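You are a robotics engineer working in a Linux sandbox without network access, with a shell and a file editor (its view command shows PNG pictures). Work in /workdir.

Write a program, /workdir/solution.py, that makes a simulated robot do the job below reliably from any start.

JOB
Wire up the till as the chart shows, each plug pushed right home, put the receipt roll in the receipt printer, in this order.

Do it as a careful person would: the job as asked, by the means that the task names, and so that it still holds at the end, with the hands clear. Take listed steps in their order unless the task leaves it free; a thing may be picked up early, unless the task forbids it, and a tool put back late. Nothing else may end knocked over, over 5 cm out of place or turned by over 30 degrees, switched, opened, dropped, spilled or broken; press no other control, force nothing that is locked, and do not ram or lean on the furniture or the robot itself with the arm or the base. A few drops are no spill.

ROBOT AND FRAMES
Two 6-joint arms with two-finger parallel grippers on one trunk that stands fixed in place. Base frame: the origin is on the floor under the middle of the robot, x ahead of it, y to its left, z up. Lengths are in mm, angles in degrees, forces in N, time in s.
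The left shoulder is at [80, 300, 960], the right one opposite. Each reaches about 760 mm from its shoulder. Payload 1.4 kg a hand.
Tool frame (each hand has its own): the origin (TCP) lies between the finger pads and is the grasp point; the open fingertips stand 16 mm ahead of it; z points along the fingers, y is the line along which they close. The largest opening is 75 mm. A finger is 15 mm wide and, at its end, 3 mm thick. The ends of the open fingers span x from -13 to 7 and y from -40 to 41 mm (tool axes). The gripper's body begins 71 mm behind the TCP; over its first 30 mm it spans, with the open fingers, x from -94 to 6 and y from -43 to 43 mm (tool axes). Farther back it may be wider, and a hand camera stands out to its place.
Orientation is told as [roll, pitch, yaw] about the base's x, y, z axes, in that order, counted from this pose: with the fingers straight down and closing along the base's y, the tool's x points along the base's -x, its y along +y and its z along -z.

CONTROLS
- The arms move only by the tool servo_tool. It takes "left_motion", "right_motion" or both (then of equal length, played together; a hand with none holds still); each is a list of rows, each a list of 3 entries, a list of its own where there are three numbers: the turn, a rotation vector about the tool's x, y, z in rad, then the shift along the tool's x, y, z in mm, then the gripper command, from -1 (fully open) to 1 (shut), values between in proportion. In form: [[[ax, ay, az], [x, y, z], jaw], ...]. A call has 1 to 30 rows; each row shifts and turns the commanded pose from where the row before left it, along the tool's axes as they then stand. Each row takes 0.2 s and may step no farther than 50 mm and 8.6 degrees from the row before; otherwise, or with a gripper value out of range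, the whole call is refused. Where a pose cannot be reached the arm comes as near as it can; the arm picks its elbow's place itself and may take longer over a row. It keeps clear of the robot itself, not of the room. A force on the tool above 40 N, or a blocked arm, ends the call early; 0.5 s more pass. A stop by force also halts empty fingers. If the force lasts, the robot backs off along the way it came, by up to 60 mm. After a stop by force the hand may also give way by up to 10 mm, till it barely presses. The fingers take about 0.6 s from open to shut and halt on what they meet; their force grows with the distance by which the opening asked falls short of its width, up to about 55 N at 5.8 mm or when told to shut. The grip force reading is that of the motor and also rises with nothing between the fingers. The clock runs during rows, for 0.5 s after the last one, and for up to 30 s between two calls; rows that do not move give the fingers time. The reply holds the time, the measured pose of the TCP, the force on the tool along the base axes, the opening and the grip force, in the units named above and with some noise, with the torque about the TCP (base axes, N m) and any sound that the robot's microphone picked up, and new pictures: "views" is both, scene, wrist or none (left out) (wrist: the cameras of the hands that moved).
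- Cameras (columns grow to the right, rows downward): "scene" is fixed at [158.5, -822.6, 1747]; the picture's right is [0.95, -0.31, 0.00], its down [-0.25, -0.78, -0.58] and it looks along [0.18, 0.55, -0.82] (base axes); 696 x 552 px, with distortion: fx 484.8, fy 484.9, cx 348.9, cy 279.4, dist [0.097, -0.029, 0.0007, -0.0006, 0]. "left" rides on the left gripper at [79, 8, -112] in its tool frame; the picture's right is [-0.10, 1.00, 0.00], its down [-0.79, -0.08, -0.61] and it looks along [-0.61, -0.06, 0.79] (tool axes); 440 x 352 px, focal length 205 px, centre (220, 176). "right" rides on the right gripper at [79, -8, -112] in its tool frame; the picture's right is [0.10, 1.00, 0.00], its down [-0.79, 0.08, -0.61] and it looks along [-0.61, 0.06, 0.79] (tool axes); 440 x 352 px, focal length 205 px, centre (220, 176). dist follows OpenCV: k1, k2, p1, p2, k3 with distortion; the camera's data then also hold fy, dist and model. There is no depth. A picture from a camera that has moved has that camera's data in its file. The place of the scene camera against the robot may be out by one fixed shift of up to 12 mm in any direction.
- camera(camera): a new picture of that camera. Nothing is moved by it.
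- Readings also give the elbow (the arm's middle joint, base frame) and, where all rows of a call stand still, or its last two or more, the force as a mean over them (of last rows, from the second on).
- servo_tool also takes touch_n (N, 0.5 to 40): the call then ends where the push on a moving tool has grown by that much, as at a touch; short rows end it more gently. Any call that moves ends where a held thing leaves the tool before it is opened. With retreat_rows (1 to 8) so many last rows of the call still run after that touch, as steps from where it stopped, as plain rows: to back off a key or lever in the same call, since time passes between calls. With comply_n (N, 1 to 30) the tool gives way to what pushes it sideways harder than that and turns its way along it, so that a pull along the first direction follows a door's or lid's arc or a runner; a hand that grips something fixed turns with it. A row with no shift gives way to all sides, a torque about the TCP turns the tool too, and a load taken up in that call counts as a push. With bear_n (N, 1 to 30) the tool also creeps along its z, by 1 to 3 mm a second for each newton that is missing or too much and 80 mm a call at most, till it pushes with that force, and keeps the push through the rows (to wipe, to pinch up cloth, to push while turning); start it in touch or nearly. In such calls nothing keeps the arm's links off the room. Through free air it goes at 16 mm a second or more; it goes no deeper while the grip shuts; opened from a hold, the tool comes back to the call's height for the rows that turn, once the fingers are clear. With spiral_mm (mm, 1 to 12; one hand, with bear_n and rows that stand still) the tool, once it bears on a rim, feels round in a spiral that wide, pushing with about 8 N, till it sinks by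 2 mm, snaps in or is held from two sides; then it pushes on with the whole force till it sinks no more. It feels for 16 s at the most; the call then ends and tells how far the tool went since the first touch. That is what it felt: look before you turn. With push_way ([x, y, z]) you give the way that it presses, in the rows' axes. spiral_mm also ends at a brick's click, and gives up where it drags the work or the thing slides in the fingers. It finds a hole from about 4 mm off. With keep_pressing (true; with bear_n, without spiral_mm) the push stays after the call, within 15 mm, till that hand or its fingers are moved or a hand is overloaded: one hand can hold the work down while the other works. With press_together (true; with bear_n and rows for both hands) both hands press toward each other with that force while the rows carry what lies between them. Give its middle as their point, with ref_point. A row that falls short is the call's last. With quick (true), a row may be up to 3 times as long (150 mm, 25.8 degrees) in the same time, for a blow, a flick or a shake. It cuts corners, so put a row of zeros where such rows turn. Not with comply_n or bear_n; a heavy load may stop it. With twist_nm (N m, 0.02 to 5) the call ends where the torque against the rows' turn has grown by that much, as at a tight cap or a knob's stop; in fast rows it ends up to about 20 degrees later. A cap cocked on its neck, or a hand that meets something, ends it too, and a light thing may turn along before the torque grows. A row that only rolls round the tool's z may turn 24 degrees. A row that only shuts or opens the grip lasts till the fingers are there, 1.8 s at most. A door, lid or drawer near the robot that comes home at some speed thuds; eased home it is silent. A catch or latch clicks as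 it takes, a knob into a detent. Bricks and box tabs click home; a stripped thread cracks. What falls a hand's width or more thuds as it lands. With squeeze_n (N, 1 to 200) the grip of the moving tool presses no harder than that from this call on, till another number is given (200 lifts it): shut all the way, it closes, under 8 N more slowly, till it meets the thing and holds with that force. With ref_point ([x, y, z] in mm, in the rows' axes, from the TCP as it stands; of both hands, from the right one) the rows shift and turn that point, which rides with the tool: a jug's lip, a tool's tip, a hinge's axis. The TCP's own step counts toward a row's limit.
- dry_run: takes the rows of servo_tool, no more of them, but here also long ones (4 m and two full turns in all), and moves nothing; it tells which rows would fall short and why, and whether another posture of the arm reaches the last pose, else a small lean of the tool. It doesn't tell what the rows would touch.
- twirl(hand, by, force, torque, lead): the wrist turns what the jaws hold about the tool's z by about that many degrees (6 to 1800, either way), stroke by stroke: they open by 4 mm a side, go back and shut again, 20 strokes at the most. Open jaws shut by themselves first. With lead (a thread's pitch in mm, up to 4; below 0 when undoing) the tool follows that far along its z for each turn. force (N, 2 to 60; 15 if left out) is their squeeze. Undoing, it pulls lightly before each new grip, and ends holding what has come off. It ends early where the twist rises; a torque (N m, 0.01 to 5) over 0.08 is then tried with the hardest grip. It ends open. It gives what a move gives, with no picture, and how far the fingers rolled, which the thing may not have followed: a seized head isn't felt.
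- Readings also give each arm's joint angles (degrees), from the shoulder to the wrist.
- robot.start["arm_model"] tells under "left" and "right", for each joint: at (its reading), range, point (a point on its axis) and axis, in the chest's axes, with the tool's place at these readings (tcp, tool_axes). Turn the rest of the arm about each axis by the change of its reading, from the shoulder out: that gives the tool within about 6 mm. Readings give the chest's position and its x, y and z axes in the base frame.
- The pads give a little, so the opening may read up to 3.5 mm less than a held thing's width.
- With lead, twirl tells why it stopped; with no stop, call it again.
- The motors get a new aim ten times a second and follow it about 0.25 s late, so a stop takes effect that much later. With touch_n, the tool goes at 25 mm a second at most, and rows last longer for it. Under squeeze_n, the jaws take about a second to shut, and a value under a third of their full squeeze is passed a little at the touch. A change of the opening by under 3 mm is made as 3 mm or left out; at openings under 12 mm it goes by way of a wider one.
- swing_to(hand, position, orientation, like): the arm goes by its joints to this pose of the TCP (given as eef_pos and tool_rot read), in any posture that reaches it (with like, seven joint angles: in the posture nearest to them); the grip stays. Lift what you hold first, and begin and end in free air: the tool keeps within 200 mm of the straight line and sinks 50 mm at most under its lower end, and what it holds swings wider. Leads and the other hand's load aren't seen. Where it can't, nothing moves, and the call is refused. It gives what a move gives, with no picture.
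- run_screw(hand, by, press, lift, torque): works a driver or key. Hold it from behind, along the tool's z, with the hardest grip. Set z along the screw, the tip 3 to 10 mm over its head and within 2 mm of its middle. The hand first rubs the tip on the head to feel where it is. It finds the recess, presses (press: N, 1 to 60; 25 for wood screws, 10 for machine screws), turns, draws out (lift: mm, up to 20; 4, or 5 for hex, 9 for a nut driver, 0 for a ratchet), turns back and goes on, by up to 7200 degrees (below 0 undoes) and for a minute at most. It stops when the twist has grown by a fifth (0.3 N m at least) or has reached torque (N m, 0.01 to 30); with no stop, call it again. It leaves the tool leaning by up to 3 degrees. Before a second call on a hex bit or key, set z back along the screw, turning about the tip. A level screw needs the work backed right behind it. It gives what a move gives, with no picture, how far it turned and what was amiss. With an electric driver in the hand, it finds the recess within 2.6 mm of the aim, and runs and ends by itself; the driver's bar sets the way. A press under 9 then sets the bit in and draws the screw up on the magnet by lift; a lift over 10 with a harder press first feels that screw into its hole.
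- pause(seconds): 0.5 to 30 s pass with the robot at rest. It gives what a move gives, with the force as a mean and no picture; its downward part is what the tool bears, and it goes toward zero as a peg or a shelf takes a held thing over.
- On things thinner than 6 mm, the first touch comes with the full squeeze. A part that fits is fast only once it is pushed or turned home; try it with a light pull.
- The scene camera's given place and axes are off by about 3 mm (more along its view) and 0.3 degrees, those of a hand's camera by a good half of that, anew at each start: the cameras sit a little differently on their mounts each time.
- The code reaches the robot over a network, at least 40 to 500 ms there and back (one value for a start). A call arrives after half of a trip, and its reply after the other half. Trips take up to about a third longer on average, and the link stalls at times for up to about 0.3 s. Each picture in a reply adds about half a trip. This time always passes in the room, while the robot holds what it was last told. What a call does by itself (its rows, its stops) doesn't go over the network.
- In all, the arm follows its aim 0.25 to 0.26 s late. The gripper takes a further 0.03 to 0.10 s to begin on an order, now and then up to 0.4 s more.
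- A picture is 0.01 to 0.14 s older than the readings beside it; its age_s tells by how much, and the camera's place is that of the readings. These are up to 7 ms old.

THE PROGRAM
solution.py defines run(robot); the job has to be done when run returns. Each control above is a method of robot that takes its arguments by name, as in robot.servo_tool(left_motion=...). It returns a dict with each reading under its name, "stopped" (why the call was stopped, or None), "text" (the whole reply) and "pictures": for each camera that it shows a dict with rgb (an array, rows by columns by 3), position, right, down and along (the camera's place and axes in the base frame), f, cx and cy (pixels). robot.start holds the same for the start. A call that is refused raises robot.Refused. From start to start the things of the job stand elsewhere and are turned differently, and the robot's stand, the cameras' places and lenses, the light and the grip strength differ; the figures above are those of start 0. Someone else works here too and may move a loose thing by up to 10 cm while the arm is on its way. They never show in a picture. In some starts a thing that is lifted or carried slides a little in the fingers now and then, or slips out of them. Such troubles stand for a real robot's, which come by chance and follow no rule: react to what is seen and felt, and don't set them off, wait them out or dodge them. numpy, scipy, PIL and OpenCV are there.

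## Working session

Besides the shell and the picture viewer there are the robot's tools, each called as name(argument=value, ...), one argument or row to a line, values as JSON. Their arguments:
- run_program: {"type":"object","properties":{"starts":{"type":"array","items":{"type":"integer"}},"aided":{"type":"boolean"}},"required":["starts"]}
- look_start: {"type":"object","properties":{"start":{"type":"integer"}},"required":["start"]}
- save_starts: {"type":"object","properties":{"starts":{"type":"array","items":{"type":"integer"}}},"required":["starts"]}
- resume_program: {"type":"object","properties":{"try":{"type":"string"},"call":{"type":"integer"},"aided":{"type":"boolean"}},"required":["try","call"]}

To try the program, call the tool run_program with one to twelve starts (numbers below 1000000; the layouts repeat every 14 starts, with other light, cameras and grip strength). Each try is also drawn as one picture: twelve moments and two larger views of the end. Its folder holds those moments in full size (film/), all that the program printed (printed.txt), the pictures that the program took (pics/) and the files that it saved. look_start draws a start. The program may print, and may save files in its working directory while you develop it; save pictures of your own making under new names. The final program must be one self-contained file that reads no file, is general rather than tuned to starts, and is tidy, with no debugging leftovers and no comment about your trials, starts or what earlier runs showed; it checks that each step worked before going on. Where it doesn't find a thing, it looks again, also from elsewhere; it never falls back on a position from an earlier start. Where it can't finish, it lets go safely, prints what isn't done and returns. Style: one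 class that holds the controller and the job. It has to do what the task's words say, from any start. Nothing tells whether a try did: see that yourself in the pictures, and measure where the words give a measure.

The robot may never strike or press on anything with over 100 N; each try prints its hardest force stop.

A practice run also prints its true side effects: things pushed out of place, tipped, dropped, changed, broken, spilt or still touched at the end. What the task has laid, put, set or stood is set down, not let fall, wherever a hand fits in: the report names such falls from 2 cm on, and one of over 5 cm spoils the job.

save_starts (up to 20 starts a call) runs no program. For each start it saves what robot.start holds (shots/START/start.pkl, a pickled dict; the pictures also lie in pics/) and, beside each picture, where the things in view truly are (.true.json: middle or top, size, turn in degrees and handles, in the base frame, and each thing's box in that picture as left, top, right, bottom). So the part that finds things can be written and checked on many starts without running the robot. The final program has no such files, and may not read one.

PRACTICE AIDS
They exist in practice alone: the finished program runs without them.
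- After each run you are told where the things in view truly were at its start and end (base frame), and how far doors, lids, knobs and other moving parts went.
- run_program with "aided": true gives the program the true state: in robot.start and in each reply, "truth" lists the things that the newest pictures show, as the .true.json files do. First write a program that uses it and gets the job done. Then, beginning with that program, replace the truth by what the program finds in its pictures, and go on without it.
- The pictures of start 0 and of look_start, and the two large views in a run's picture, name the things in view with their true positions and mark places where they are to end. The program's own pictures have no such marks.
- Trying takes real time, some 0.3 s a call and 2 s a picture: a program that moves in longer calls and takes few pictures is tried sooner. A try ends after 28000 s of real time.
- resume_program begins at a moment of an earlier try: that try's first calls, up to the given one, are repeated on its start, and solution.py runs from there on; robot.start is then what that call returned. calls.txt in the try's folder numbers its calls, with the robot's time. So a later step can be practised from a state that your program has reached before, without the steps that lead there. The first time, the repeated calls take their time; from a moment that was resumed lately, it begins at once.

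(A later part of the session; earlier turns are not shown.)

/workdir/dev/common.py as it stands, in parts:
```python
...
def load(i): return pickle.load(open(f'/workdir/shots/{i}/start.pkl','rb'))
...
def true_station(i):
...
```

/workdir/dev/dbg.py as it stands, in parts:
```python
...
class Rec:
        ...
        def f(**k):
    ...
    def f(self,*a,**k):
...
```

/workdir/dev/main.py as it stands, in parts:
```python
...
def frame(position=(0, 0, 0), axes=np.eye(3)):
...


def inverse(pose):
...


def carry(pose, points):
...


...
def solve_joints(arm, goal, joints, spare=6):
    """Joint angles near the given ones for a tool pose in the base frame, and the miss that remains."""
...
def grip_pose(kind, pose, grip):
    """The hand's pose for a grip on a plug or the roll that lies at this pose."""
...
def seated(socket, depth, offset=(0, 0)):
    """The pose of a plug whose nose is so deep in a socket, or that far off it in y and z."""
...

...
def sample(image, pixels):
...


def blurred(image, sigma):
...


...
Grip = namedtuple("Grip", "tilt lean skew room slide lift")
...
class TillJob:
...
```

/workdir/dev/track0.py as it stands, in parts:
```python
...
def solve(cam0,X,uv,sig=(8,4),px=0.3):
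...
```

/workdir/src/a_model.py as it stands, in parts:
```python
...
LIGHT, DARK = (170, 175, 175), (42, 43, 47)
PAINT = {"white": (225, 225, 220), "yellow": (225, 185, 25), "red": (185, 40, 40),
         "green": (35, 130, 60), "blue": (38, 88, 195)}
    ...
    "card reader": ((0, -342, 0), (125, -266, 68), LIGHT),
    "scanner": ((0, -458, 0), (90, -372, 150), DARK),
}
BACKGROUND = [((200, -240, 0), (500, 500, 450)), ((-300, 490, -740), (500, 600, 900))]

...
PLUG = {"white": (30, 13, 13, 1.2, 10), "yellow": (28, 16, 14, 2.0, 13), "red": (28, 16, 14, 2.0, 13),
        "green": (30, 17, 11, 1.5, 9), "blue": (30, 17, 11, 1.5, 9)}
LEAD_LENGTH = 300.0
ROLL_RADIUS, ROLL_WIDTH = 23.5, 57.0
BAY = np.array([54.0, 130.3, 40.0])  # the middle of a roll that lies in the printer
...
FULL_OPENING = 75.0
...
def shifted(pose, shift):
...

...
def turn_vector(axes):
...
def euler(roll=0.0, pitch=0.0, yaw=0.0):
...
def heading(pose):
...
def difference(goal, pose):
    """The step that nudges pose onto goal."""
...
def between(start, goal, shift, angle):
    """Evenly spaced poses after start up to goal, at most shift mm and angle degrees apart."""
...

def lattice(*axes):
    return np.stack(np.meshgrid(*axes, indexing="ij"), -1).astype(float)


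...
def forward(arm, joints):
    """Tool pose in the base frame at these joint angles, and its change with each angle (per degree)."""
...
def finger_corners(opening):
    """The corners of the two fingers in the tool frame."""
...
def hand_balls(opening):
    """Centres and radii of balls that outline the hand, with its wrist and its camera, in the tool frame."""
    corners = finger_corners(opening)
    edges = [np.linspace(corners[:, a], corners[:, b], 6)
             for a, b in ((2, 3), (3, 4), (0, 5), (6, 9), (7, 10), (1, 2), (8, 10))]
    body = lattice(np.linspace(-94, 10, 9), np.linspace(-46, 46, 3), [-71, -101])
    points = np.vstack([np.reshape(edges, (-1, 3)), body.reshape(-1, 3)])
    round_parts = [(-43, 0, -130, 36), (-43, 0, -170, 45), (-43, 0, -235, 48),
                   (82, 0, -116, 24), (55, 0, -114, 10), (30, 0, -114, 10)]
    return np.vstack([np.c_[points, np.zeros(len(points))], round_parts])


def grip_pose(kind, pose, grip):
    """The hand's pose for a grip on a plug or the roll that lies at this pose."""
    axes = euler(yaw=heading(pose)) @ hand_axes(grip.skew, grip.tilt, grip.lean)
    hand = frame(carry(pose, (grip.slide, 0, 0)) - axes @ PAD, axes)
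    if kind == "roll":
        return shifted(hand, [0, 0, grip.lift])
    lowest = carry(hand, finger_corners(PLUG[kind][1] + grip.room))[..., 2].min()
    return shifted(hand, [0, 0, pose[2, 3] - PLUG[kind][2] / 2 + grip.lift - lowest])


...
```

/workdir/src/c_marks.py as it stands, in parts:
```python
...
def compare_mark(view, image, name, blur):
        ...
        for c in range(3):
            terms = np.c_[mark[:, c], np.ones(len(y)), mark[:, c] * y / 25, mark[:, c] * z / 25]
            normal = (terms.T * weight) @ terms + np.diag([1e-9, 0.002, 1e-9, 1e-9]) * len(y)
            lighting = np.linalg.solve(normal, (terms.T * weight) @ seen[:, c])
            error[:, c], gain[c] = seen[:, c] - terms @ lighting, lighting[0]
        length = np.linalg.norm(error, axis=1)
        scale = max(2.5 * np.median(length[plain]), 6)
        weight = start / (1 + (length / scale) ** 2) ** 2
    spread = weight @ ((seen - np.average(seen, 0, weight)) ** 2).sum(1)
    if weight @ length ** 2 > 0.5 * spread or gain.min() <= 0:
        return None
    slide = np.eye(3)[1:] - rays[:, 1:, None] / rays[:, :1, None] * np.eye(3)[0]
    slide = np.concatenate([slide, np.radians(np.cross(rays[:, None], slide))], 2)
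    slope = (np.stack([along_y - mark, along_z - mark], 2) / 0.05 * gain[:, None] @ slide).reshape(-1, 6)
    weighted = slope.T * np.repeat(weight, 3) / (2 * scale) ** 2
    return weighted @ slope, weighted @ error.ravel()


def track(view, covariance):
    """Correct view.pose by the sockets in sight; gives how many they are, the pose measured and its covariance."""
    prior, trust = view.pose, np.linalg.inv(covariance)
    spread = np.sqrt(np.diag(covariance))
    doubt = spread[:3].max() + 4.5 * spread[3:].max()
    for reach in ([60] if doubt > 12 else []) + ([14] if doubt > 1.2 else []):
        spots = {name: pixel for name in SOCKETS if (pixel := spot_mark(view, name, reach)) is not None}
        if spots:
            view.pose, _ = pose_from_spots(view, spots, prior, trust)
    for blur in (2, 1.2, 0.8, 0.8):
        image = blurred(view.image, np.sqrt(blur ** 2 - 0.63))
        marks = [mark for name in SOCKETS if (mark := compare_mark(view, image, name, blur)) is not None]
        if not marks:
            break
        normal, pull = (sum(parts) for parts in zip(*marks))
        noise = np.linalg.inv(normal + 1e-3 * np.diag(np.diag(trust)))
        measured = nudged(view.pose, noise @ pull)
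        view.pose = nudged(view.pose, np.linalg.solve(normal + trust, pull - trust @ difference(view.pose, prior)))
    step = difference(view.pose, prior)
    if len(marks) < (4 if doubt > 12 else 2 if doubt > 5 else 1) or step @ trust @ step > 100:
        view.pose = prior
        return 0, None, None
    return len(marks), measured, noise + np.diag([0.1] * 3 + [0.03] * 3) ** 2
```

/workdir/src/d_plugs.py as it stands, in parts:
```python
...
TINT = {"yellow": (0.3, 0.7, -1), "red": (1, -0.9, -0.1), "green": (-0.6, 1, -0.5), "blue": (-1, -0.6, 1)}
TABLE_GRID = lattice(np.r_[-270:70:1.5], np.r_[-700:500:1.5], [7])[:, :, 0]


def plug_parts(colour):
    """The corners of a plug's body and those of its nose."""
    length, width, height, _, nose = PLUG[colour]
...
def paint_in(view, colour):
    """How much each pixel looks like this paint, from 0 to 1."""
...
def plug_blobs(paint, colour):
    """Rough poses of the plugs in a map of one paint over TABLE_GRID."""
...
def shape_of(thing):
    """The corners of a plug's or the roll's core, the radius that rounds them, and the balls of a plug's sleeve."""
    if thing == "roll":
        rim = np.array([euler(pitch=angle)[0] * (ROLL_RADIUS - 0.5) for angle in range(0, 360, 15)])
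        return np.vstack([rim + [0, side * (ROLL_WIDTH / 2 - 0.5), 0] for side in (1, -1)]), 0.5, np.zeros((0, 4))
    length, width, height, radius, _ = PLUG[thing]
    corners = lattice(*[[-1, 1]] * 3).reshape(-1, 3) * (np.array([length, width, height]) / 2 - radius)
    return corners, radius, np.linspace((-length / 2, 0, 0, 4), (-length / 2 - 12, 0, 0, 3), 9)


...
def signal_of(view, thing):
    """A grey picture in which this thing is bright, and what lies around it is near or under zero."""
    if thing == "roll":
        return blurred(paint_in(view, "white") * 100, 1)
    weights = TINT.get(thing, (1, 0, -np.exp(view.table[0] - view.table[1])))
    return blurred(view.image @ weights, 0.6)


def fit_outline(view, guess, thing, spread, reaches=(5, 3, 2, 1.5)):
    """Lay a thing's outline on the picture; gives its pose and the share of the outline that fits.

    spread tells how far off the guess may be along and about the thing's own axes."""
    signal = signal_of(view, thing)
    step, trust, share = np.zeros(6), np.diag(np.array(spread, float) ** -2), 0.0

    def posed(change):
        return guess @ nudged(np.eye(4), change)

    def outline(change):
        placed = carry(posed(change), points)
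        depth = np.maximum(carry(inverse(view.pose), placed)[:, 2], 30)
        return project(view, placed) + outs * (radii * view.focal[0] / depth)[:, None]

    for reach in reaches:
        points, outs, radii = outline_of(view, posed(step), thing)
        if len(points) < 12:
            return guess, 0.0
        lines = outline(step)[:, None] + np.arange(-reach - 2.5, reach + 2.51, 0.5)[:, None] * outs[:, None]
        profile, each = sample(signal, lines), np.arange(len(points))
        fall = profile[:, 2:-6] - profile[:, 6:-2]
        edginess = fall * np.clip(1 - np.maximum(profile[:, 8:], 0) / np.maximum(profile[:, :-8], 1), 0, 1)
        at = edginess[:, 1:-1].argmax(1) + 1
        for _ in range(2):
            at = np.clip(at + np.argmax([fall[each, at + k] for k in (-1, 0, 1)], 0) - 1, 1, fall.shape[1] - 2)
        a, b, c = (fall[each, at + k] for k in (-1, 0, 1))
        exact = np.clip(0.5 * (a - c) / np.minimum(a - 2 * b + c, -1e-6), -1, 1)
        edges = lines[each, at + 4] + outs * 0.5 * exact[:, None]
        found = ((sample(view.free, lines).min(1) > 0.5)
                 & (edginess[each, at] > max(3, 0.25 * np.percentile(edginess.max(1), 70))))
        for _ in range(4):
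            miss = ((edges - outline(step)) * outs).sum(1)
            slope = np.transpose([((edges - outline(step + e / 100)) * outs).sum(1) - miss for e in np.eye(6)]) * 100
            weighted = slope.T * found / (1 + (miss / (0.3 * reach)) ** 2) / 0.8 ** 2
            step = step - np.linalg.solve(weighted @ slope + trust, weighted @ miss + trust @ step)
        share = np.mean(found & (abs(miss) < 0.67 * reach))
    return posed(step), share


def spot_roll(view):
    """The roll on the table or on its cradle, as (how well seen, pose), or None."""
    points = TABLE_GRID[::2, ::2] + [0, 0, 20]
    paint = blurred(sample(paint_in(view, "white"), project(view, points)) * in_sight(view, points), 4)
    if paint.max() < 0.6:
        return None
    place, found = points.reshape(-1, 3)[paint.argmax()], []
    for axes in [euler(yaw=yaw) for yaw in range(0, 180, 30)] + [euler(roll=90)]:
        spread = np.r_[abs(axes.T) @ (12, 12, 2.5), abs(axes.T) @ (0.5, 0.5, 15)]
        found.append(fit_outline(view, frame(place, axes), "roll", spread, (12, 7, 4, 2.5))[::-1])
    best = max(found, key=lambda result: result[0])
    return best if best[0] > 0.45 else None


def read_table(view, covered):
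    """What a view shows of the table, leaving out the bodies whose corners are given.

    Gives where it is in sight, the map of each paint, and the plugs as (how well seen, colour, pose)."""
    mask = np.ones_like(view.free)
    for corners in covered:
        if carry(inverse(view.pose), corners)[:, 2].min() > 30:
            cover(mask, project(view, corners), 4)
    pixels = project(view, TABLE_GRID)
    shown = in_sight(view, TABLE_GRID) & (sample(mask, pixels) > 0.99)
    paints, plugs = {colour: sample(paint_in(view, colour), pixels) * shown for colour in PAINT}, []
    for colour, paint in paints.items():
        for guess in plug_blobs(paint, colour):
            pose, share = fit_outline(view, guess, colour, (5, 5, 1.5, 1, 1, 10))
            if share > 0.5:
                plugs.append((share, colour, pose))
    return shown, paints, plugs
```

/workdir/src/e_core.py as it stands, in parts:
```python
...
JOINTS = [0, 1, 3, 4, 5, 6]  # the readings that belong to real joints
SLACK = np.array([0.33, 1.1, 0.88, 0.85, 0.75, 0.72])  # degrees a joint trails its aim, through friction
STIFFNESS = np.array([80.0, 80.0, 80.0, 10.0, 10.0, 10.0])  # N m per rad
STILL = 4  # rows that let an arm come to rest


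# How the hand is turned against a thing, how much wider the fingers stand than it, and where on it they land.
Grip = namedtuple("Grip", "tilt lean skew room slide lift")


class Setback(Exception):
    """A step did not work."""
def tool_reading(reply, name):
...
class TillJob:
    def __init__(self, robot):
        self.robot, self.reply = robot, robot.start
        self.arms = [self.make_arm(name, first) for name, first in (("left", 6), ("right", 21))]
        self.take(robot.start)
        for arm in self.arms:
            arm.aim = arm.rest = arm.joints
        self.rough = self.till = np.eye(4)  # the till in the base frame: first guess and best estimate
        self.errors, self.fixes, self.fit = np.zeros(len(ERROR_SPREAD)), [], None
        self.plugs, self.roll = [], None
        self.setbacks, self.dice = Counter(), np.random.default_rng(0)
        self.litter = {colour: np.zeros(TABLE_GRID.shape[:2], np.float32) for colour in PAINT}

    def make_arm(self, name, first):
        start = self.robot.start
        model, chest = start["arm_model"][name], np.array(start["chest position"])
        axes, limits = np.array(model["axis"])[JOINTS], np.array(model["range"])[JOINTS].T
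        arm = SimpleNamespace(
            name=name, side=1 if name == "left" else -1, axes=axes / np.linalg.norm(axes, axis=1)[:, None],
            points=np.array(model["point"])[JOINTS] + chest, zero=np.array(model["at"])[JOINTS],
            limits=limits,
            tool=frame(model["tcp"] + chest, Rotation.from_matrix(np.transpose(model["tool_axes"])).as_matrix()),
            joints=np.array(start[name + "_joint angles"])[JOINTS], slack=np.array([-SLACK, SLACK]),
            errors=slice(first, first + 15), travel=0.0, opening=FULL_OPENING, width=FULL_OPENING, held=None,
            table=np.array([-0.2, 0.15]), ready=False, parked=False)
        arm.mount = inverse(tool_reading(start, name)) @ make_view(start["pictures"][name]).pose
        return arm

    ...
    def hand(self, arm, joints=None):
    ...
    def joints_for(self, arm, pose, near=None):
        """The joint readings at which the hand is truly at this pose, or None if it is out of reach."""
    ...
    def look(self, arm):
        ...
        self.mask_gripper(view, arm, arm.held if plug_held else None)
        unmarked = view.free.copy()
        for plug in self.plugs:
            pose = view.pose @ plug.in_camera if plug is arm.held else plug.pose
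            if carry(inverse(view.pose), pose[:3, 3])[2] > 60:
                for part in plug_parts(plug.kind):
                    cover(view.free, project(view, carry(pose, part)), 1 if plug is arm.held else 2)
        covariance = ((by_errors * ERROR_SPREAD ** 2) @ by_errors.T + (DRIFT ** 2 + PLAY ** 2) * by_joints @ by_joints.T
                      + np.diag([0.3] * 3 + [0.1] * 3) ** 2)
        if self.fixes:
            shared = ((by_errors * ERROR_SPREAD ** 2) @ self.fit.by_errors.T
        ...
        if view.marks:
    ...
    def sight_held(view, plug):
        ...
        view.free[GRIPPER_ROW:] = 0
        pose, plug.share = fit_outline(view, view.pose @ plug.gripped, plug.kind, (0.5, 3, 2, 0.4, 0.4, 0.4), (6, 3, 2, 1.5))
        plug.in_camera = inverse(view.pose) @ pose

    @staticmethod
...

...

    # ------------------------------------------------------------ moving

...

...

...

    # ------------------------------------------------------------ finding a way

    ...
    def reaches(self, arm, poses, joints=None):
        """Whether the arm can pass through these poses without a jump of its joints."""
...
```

View /workdir/pics/show.png

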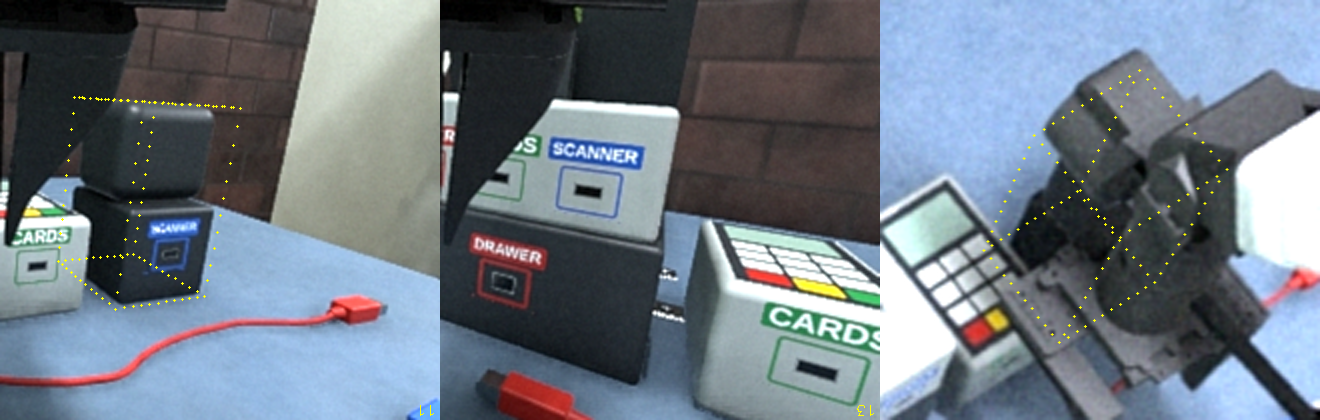

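```bash
cd /workdir/dev && OMP_NUM_THREADS=1 python - <<'E'
from main import *
from common import load,true_station
np.set_printoptions(precision=0,suppress=True,linewidth=200)
j=TillJob(SimpleNamespace(start=load(9))); j.till=true_station(9)
print(j.arms[1].limits, j.arms[1].points)
for arm in j.arms:
  for slide in (0,-7,-22):
    row=[]
    for tilt in (41,49,53,57,61,65):
        pose=frame((0,0,5.5)); held=inverse(grip_pose('blue',pose,Grip(tilt,0,0,0,slide,0)))@pose
        goal=j.till@seated('scanner',9)@inverse(held)
        w=carry(goal,[-43,0,-240])-arm.points[0]
        q,m=solve_joints(arm,goal,np.array([-arm.side*np.degrees(np.arctan2(w[1],w[0])),25,90,30,90,0]),2)
        row.append('%d:%.0f(e%.0f w%.0f y%.0f)'%(tilt,m,q[2],q[3],q[4]))
    print(arm.name,slide,*row)
E
```

```text
[[-148.  -88.    2.  -88.    2. -118.]
 [ 173.  118.  175.   88.  178.  118.]] [[  60. -300.  919.]
 [  80. -300.  960.]
 [ 198. -301. 1196.]
 [ 440. -303. 1123.]
 [ 480. -303. 1049.]
 [ 440. -302. 1014.]]
left 0 41:69(e29 w52 y127) 49:54(e34 w43 y134) 53:42(e37 w35 y138) 57:47(e4 w54 y142) 61:42(e4 w50 y146) 65:36(e4 w46 y149)
left -7 41:68(e29 w53 y127) 49:51(e34 w43 y134) 53:39(e37 w34 y138) 57:46(e4 w55 y142) 61:40(e4 w51 y146) 65:35(e4 w47 y150)
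left -22 41:63(e30 w53 y127) 49:47(e36 w43 y135) 53:47(e29 w47 y139) 57:43(e4 w57 y143) 61:38(e4 w53 y147) 65:33(e4 w49 y150)
right 0 41:103(e29 w30 y82) 49:75(e29 w20 y80) 53:62(e29 w16 y79) 57:51(e29 w11 y78) 61:41(e29 w6 y78) 65:31(e31 w-1 y77)
right -7 41:96(e29 w30 y81) 49:68(e29 w20 y80) 53:56(e29 w16 y79) 57:45(e29 w11 y78) 61:34(e29 w6 y77) 65:24(e33 w-2 y77)
right -22 41:82(e29 w30 y81) 49:54(e29 w21 y79) 53:42(e29 w16 y79) 57:31(e29 w11 y78) 61:20(e30 w5 y77) 65:10(e4 w18 y76)
```

```bash
cd /workdir/dev && OMP_NUM_THREADS=1 python - <<'E'
from main import *
from common import load,true_station
j=TillJob(SimpleNamespace(start=load(9))); j.till=true_station(9)
for arm in j.arms:
  for tilt in (20,30,40,48,56):
    row=[]
    for lean in (-60,-30,10,15,20,25,30,40,60,90):
        pose=frame((0,0,5.5)); held=inverse(grip_pose('blue',pose,Grip(tilt,lean,0,0,-22,0)))@pose
        goal=j.till@seated('scanner',9)@inverse(held)
        w=carry(goal,[-43,0,-240])-arm.points[0]
        q,m=solve_joints(arm,goal,np.array([-arm.side*np.degrees(np.arctan2(w[1],w[0])),25,90,30,90,0]),2)
        row.append('%d:%.0f(e%.0f)'%(lean,m,q[2]))
    print(arm.name,tilt,*row)
E
```

```text
left 20 -60:0(e79) -30:0(e29) 10:135(e29) 15:147(e29) 20:151(e29) 25:156(e29) 30:162(e29) 40:174(e29) 60:204(e29) 90:255(e29)
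left 30 -60:0(e85) -30:0(e47) 10:116(e29) 15:134(e29) 20:148(e29) 25:151(e29) 30:156(e29) 40:166(e29) 60:192(e29) 90:238(e29)
left 40 -60:0(e87) -30:0(e56) 10:98(e29) 15:114(e29) 20:129(e29) 25:143(e29) 30:151(e29) 40:159(e29) 60:181(e29) 90:220(e29)
left 48 -60:0(e87) -30:0(e59) 10:83(e30) 15:98(e29) 20:112(e29) 25:126(e29) 30:138(e29) 40:155(e29) 60:173(e29) 90:205(e29)
left 56 -60:0(e85) -30:0(e61) 10:60(e36) 15:77(e34) 20:93(e33) 25:107(e31) 30:119(e29) 40:142(e29) 60:166(e29) 90:189(e29)
right 20 -60:124(e29) -30:141(e29) 10:171(e29) 15:175(e29) 20:179(e29) 25:183(e29) 30:187(e29) 40:195(e29) 60:209(e29) 90:210(e29)
right 30 -60:86(e29) -30:101(e29) 10:132(e29) 15:137(e29) 20:141(e29) 25:145(e29) 30:149(e29) 40:157(e29) 60:168(e29) 90:154(e29)
right 40 -60:53(e29) -30:65(e29) 10:94(e29) 15:98(e29) 20:102(e29) 25:106(e29) 30:110(e29) 40:117(e29) 60:126(e29) 90:127(e29)
right 48 -60:31(e29) -30:39(e29) 10:65(e29) 15:69(e29) 20:72(e29) 25:76(e29) 30:80(e29) 40:86(e29) 60:96(e29) 90:106(e29)
right 56 -60:16(e5) -30:18(e29) 10:40(e29) 15:43(e29) 20:47(e29) 25:50(e29) 30:53(e29) 40:59(e29) 60:70(e29) 90:85(e29)
```

```bash
cd /workdir && cp -r src src_v1 && python - <<'E'
import re
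def sub(f,a,b,n=1):
    s=open(f).read(); assert s.count(a)>=1,(f,a); open(f,'w').write(s.replace(a,b) if n==0 else s.replace(a,b,n))
A='src/a_model.py'
sub(A,'''    "scanner": ((0, -458, 0), (90, -372, 150), DARK),
}
BACKGROUND = [((200, -240, 0), (500, 500, 450)), ((-300, 490, -740), (500, 600, 900))]''','''    "scanner": ((0, -458, 0), (90, -372, 80), DARK),
    "scanner's head": ((15, -458, 80), (90, -372, 150), DARK),
}
# The screen and the chart, the wall, and the table without its top skin, which the fingertips may touch.
BACKGROUND = [((200, -240, 0), (500, 500, 450)), ((-300, 490, -740), (500, 600, 900)), ((-240, -900, -99), (500, 490, -5))]
DRAWER_LOOP = ((-195, -225, -20), (20, -50, 50))  # the part of the table over which the drawer's lead will hang''')
sub(A,'''LEAD_LENGTH = 300.0
''','''SLEEVE, LEAD_LENGTH = 12.0, 300.0
''')
sub(A,'''    body = lattice(np.linspace(-94, 10, 9), np.linspace(-46, 46, 3), [-71, -101])
    points = np.vstack([np.reshape(edges, (-1, 3)), body.reshape(-1, 3)])
''','''    body = lattice(np.linspace(-94, 10, 9), np.linspace(-46, 46, 3), [-71, -101])
    rack = lattice(np.linspace(-94, -76, 5), [-30, 0, 30], [-51])
    points = np.vstack([np.reshape(part, (-1, 3)) for part in (edges, body, rack)])
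''')
sub(A,'''def grip_pose(kind, pose, grip):''','''def girth(kind, pose):
    """How wide and how high a plug or the roll is as it lies at this pose."""
    if kind == "roll":
        return ROLL_WIDTH, 2 * ROLL_RADIUS
    return PLUG[kind][1:3] if abs(pose[2, 2]) > 0.7 else PLUG[kind][2:0:-1]


def lying(kind, x, y, yaw, roll=0.0):
    """The pose of a plug on the table."""
    axes = euler(roll, 0, yaw)
    return frame((x, y, girth(kind, axes)[1] / 2), axes)


def grip_pose(kind, pose, grip):''')
sub(A,'''    lowest = carry(hand, finger_corners(PLUG[kind][1] + grip.room))[..., 2].min()
    return shifted(hand, [0, 0, pose[2, 3] - PLUG[kind][2] / 2 + grip.lift - lowest])''','''    width, height = girth(kind, pose)
    lowest = carry(hand, finger_corners(width + grip.room))[..., 2].min()
    return shifted(hand, [0, 0, pose[2, 3] - height / 2 + grip.lift - lowest])''')
sub(A,'''def lattice(*axes):''','''def spread(*deviations):
    """The covariance of independent errors."""
    return np.diag(np.square(deviations, dtype=float))


def lattice(*axes):''')
C='src/c_marks.py'
sub(C,'''    spread = weight @ ((seen - np.average(seen, 0, weight)) ** 2).sum(1)
    if weight @ length ** 2 > 0.5 * spread or''','''    contrast = weight @ ((seen - np.average(seen, 0, weight)) ** 2).sum(1)
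    if weight @ length ** 2 > 0.5 * contrast or''')
sub(C,'''    spread = np.sqrt(np.diag(covariance))
    doubt = spread[:3].max() + 4.5 * spread[3:].max()''','''    deviations = np.sqrt(np.diag(covariance))
    doubt = deviations[:3].max() + 4.5 * deviations[3:].max()''')
sub(C,'noise + np.diag([0.1] * 3 + [0.03] * 3) ** 2','noise + spread(0.1, 0.1, 0.1, 0.03, 0.03, 0.03)')
D='src/d_plugs.py'
sub(D,'(-length / 2 - 12, 0, 0, 3)','(-length / 2 - SLEEVE, 0, 0, 3)')
sub(D,'''    weights = TINT.get(thing, (1, 0, -np.exp(view.table[0] - view.table[1])))
    return blurred(view.image @ weights, 0.6)''','''    red, blue = np.exp(view.table)
    return blurred(view.image @ TINT.get(thing, (0.3, 0.7, -(0.3 * red + 0.7) / blue)), 0.6)''')
sub(D,'''def fit_outline(view, guess, thing, spread, reaches=(5, 3, 2, 1.5)):
    """Lay a thing's outline on the picture; gives its pose and the share of the outline that fits.

    spread tells how far off the guess may be along and about the thing's own axes."""
    signal = signal_of(view, thing)
    step, trust, share = np.zeros(6), np.diag(np.array(spread, float) ** -2), 0.0
''','''def fit_outline(view, guess, thing, covariance, reaches=(5, 3, 2, 1.5)):
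    """Lay a thing's outline on the picture, from a guess with this covariance in the thing's own axes."""
    signal = signal_of(view, thing)
    step, trust = np.zeros(6), np.linalg.inv(covariance)
''')
sub(D,'''            return guess, 0.0
''','''            return Fit(guess, 0.0, covariance)
''')
sub(D,'''            step = step - np.linalg.solve(weighted @ slope + trust, weighted @ miss + trust @ step)
        share = np.mean(found & (abs(miss) < 0.67 * reach))
    return posed(step), share
''','''            covariance = np.linalg.inv(weighted @ slope + trust)
            step = step - covariance @ (weighted @ miss + trust @ step)
    return Fit(posed(step), np.mean(found & (abs(miss) < 0.67 * reaches[-1])), covariance)


def best_fit(fits):
    return max(fits, key=lambda fit: fit.share)


def fit_lying(view, guess, colour, shifts=((0, 0),)):
    """Fit a plug that lies flat or on its side near a guess, starting from these shifts of it."""
    flat, on_side = (best_fit(fit_outline(view, lying(colour, *carry(guess, (*shift, 0))[:2], heading(guess), roll), colour,
                                          spread(5, *((5, 2.5, 2, 2, 8) if roll == 0 else (2.5, 5, 2, 8, 2))), (7, 4, 2.5, 1.5))
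                              for shift in shifts) for roll in (0, 90))
    return on_side if on_side.share > flat.share + 0.15 else flat
''')
sub(D,'''TABLE_GRID = lattice(np.r_[-270:70:1.5], np.r_[-700:500:1.5], [7])[:, :, 0]
''','''TABLE_GRID = lattice(np.r_[-270:70:1.5], np.r_[-700:500:1.5], [7])[:, :, 0]

# A thing's pose, the share of its outline that the picture bears out, and the pose's covariance.
Fit = namedtuple("Fit", "pose share covariance")
''')
sub(D,'''    """The roll on the table or on its cradle, as (how well seen, pose), or None."""''','''    """The fit of the roll on the table or on its cradle, or None."""''')
sub(D,'''    place, found = points.reshape(-1, 3)[paint.argmax()], []
    for axes in [euler(yaw=yaw) for yaw in range(0, 180, 30)] + [euler(roll=90)]:
        spread = np.r_[abs(axes.T) @ (12, 12, 2.5), abs(axes.T) @ (0.5, 0.5, 15)]
        found.append(fit_outline(view, frame(place, axes), "roll", spread, (12, 7, 4, 2.5))[::-1])
    best = max(found, key=lambda result: result[0])
    return best if best[0] > 0.45 else None
''','''    place = points.reshape(-1, 3)[paint.argmax()]
    fit = best_fit(fit_outline(view, frame(place, euler(yaw=yaw)), "roll", spread(12, 12, 2.5, 0.5, 0.5, 15), (12, 7, 4, 2.5))
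                   for yaw in range(-90, 90, 30))
    return fit if fit.share > 0.45 else None
''')
sub(D,'''the plugs as (how well seen, colour, pose)."""''','''the plugs as (colour, fit)."""''')
sub(D,'''    paints, plugs = {colour: sample(paint_in(view, colour), pixels) * shown for colour in PAINT}, []
    for colour, paint in paints.items():
        for guess in plug_blobs(paint, colour):
            pose, share = fit_outline(view, guess, colour, (5, 5, 1.5, 1, 1, 10))
            if share > 0.5:
                plugs.append((share, colour, pose))
    return shown, paints, plugs''','''    paints = {colour: sample(paint_in(view, colour), pixels) * shown for colour in PAINT}
    fits = [(colour, fit_lying(view, guess, colour)) for colour in PAINT for guess in plug_blobs(paints[colour], colour)]
    return shown, paints, [(colour, fit) for colour, fit in fits if fit.share > 0.5]''')
E
cat > /tmp/new_core.py <<'E'
    # ------------------------------------------------------------ moving

    def take(self, reply):
        """Note the readings of a reply."""
        self.reply = reply
        self.in_doubt |= "heard: pop" in reply["text"]
        for arm in self.arms:
            rounded = np.array(reply[arm.name + "_joint angles"])[JOINTS]
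            joints = solve_joints(arm, tool_reading(reply, arm.name), rounded, 0)[0]
            arm.travel += max(0.0, np.linalg.norm(joints - arm.joints) - 0.15)
            arm.joints, arm.width = joints, reply[arm.name + "_width"]

    def drive(self, arm, aims, still=STILL, **options):
        """Lead the joints' aims through these values; False if the robot stopped on the way."""
        jaw, rows, aims = 1 - 2 * arm.opening / FULL_OPENING, [], list(aims) or [arm.aim]
        pose = forward(arm, arm.aim)[0]
        for aim in aims + aims[-1:] * (still - 1):
            for step in between(pose, forward(arm, aim)[0], 45, 8):
                move, pose = inverse(pose) @ step, step
                rows.append([turn_vector(move[:3, :3]).tolist(), move[:3, 3].tolist(), jaw])
        arm.aim = aims[-1]
        for first in range(0, len(rows), 30):
            self.take(self.robot.servo_tool(**{arm.name + "_motion": rows[first:first + 30]}, **options))
            if self.reply["stopped"] or "commanded pose" in self.reply["text"]:
                arm.aim = arm.joints
                break
        if arm.held and arm.width < arm.held.width - 4:
            raise Setback(f"the {arm.held.kind} slipped out of the fingers")
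        return arm.aim is aims[-1]

    def follow(self, arm, poses, pace=30.0):
        """Move the hand through these poses at pace mm a row, leading each joint by its slack.

        Where a joint lands short, its aim is taken to lie a little short too."""
        pose, joints, lead, aims = self.hand(arm), arm.joints, np.clip(arm.aim - arm.joints, -SLACK, SLACK), []
        for goal in poses:
            for pose in between(pose, goal, pace, pace / 5):
                following = self.joints_for(arm, pose, joints)
                if following is None or np.abs(following - joints).max() > 30:
                    raise Setback("a pose is out of reach")
                change, joints = following - joints, following
                lead = np.where(abs(change) > 0.03, np.sign(change) * SLACK, lead)
                aims.append(joints + lead)
        if not self.drive(arm, aims):
            raise Setback(f"the arm was stopped ({self.reply['stopped']})")
        arm.aim = arm.aim - 0.3 * np.clip(joints - arm.joints, -2, 2) * (abs(change) > 0.2)

    def joint_step(self, arm, joints, step):
        """The change of the joints that nudges the hand by a small step."""
        jacobian = forward(arm, joints)[1]
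        step = np.kron(np.eye(2), self.till[:3, :3]) @ step
        return np.linalg.solve(jacobian.T @ jacobian + 1e-3 * np.eye(6), jacobian.T @ step)

    def give(self, arm, joints, way):
        """How far each joint's aim has to lead for a push of 1 N along way."""
        return np.degrees(self.till[:3, :3] @ way @ np.degrees(forward(arm, joints)[1][:3]) / 1000 / STIFFNESS)

    def stance(self, arm, goal, way):
        """The joints at a goal, and their change for each mm along way."""
        joints = self.joints_for(arm, goal, arm.joints)
        if joints is None:
            raise Setback("a pose is out of reach")
        return joints, self.joint_step(arm, joints, np.r_[way, 0, 0, 0])

    def settle(self, arm, goal, way, within, tries, beyond=0.0, force=0.0):
        """Run up to a pose along way, again and again, until the hand lands within so many mm of it.

        Every joint arrives from the same side each time. With beyond, the run is aimed so much farther,
        to end in touch, and then leans on with the force; only the miss across the way counts."""
        for _ in range(tries):
            joints, advance = self.stance(arm, shifted(goal, way * beyond), way)
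            lead, back = np.copysign(SLACK, advance), np.copysign(np.maximum(abs(advance) * (7 + 1.5 * beyond), 0.2), advance)
            aims = [joints - back - 1.3 * lead] * 2 + [joints - back + 0.3 * lead]
            aims += [joints + lead - back * share for share in (0.75, 0.5, 0.25, 0, 0)]
            aims += [aims[-1] + share * force * self.give(arm, joints, way) for share in (0.5, 1) if force]
            if not self.drive(arm, aims):
                raise Setback(f"the arm was stopped ({self.reply['stopped']})")
            miss = difference(goal, self.hand(arm))
            if beyond:
                miss = np.r_[miss[:3] - way * (miss[:3] @ way), 0, 0, 0]
            arm.aim = arm.aim - 0.5 * np.clip(self.joint_step(arm, joints, miss), -2, 2)
            if np.linalg.norm(miss) < within:
                return

    def press(self, arm, goal, way, force):
        """Push toward a pose with a pulse of force along way, keeping the soft wrist straight."""
        joints, advance = self.stance(arm, goal, way)
        ramp = np.r_[min(2.5, force / 4):force:4.5]
        forces = np.r_[ramp, force, force, force, ramp[::-1]]
        self.drive(arm, joints + np.copysign(SLACK, advance) + np.outer(forces, self.give(arm, joints, way)))

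    def set_jaws(self, arm, opening, **options):
        arm.opening = opening
        self.drive(arm, [], still=6, **options)

E
python - <<'E'
def sub(f,a,b):
    s=open(f).read(); assert s.count(a)>=1,(f,a); open(f,'w').write(s.replace(a,b,1))
F='/workdir/src/e_core.py'; s=open(F).read()
a=s.index('    # ------------------------------------------------------------ moving'); b=s.index('    # ------------------------------------------------------------ finding a way')
open(F,'w').write(s[:a]+open('/tmp/new_core.py').read()+s[b:])
sub(F,'SLACK = np.array([0.33, 1.1, 0.88, 0.85, 0.75, 0.72])','SLACK = np.array([0.3, 1.05, 0.9, 0.85, 0.7, 0.68])')
sub(F,'''STILL = 4  # rows that let an arm come to rest

''','''STILL = 4  # rows that let an arm come to rest
AHEAD, DOWN = np.array([1.0, 0, 0]), np.array([0, 0, -1.0])

# The order keeps each low socket free of hanging leads until it has its plug.
ORDER = ["receipt printer", "cash drawer", "till PRINTER", "power supply", "till POWER",
         "till DRAWER", "scanner", "card reader", "till CARDS", "till SCANNER"]
PATIENCE = 10  # setbacks at one step before it is given up
''')
sub(F,"self.robot, self.reply = robot, robot.start\n","self.robot, self.reply, self.in_doubt = robot, robot.start, False\n")
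sub(F,'''            limits=limits,
            tool=''','''            limits=limits, tool=''')
sub(F,'''            joints=np.array(start[name + "_joint angles"])[JOINTS], slack=np.array([-SLACK, SLACK]),
''','''            joints=np.array(start[name + "_joint angles"])[JOINTS],
''')
sub(F,"+ np.diag([0.3] * 3 + [0.1] * 3) ** 2)","+ spread(0.3, 0.3, 0.3, 0.1, 0.1, 0.1))")
sub(F,'''        pose, plug.share = fit_outline(view, view.pose @ plug.gripped, plug.kind, (0.5, 3, 2, 0.4, 0.4, 0.4), (6, 3, 2, 1.5))
        plug.in_camera = inverse(view.pose) @ pose
''','''        firm, slid = (fit_outline(view, view.pose @ plug.gripped, plug.kind, covariance, (6, 3, 2, 1.5))
                      for covariance in (spread(0.5, 3, 2, 0.4, 0.4, 0.4), spread(3, 3, 4, 0.5, 5, 0.5)))
        pose, plug.share, _ = slid if slid.share > firm.share + 0.15 else firm
        plug.in_camera = inverse(view.pose) @ pose
''')
E
```

```text
(no output)
```

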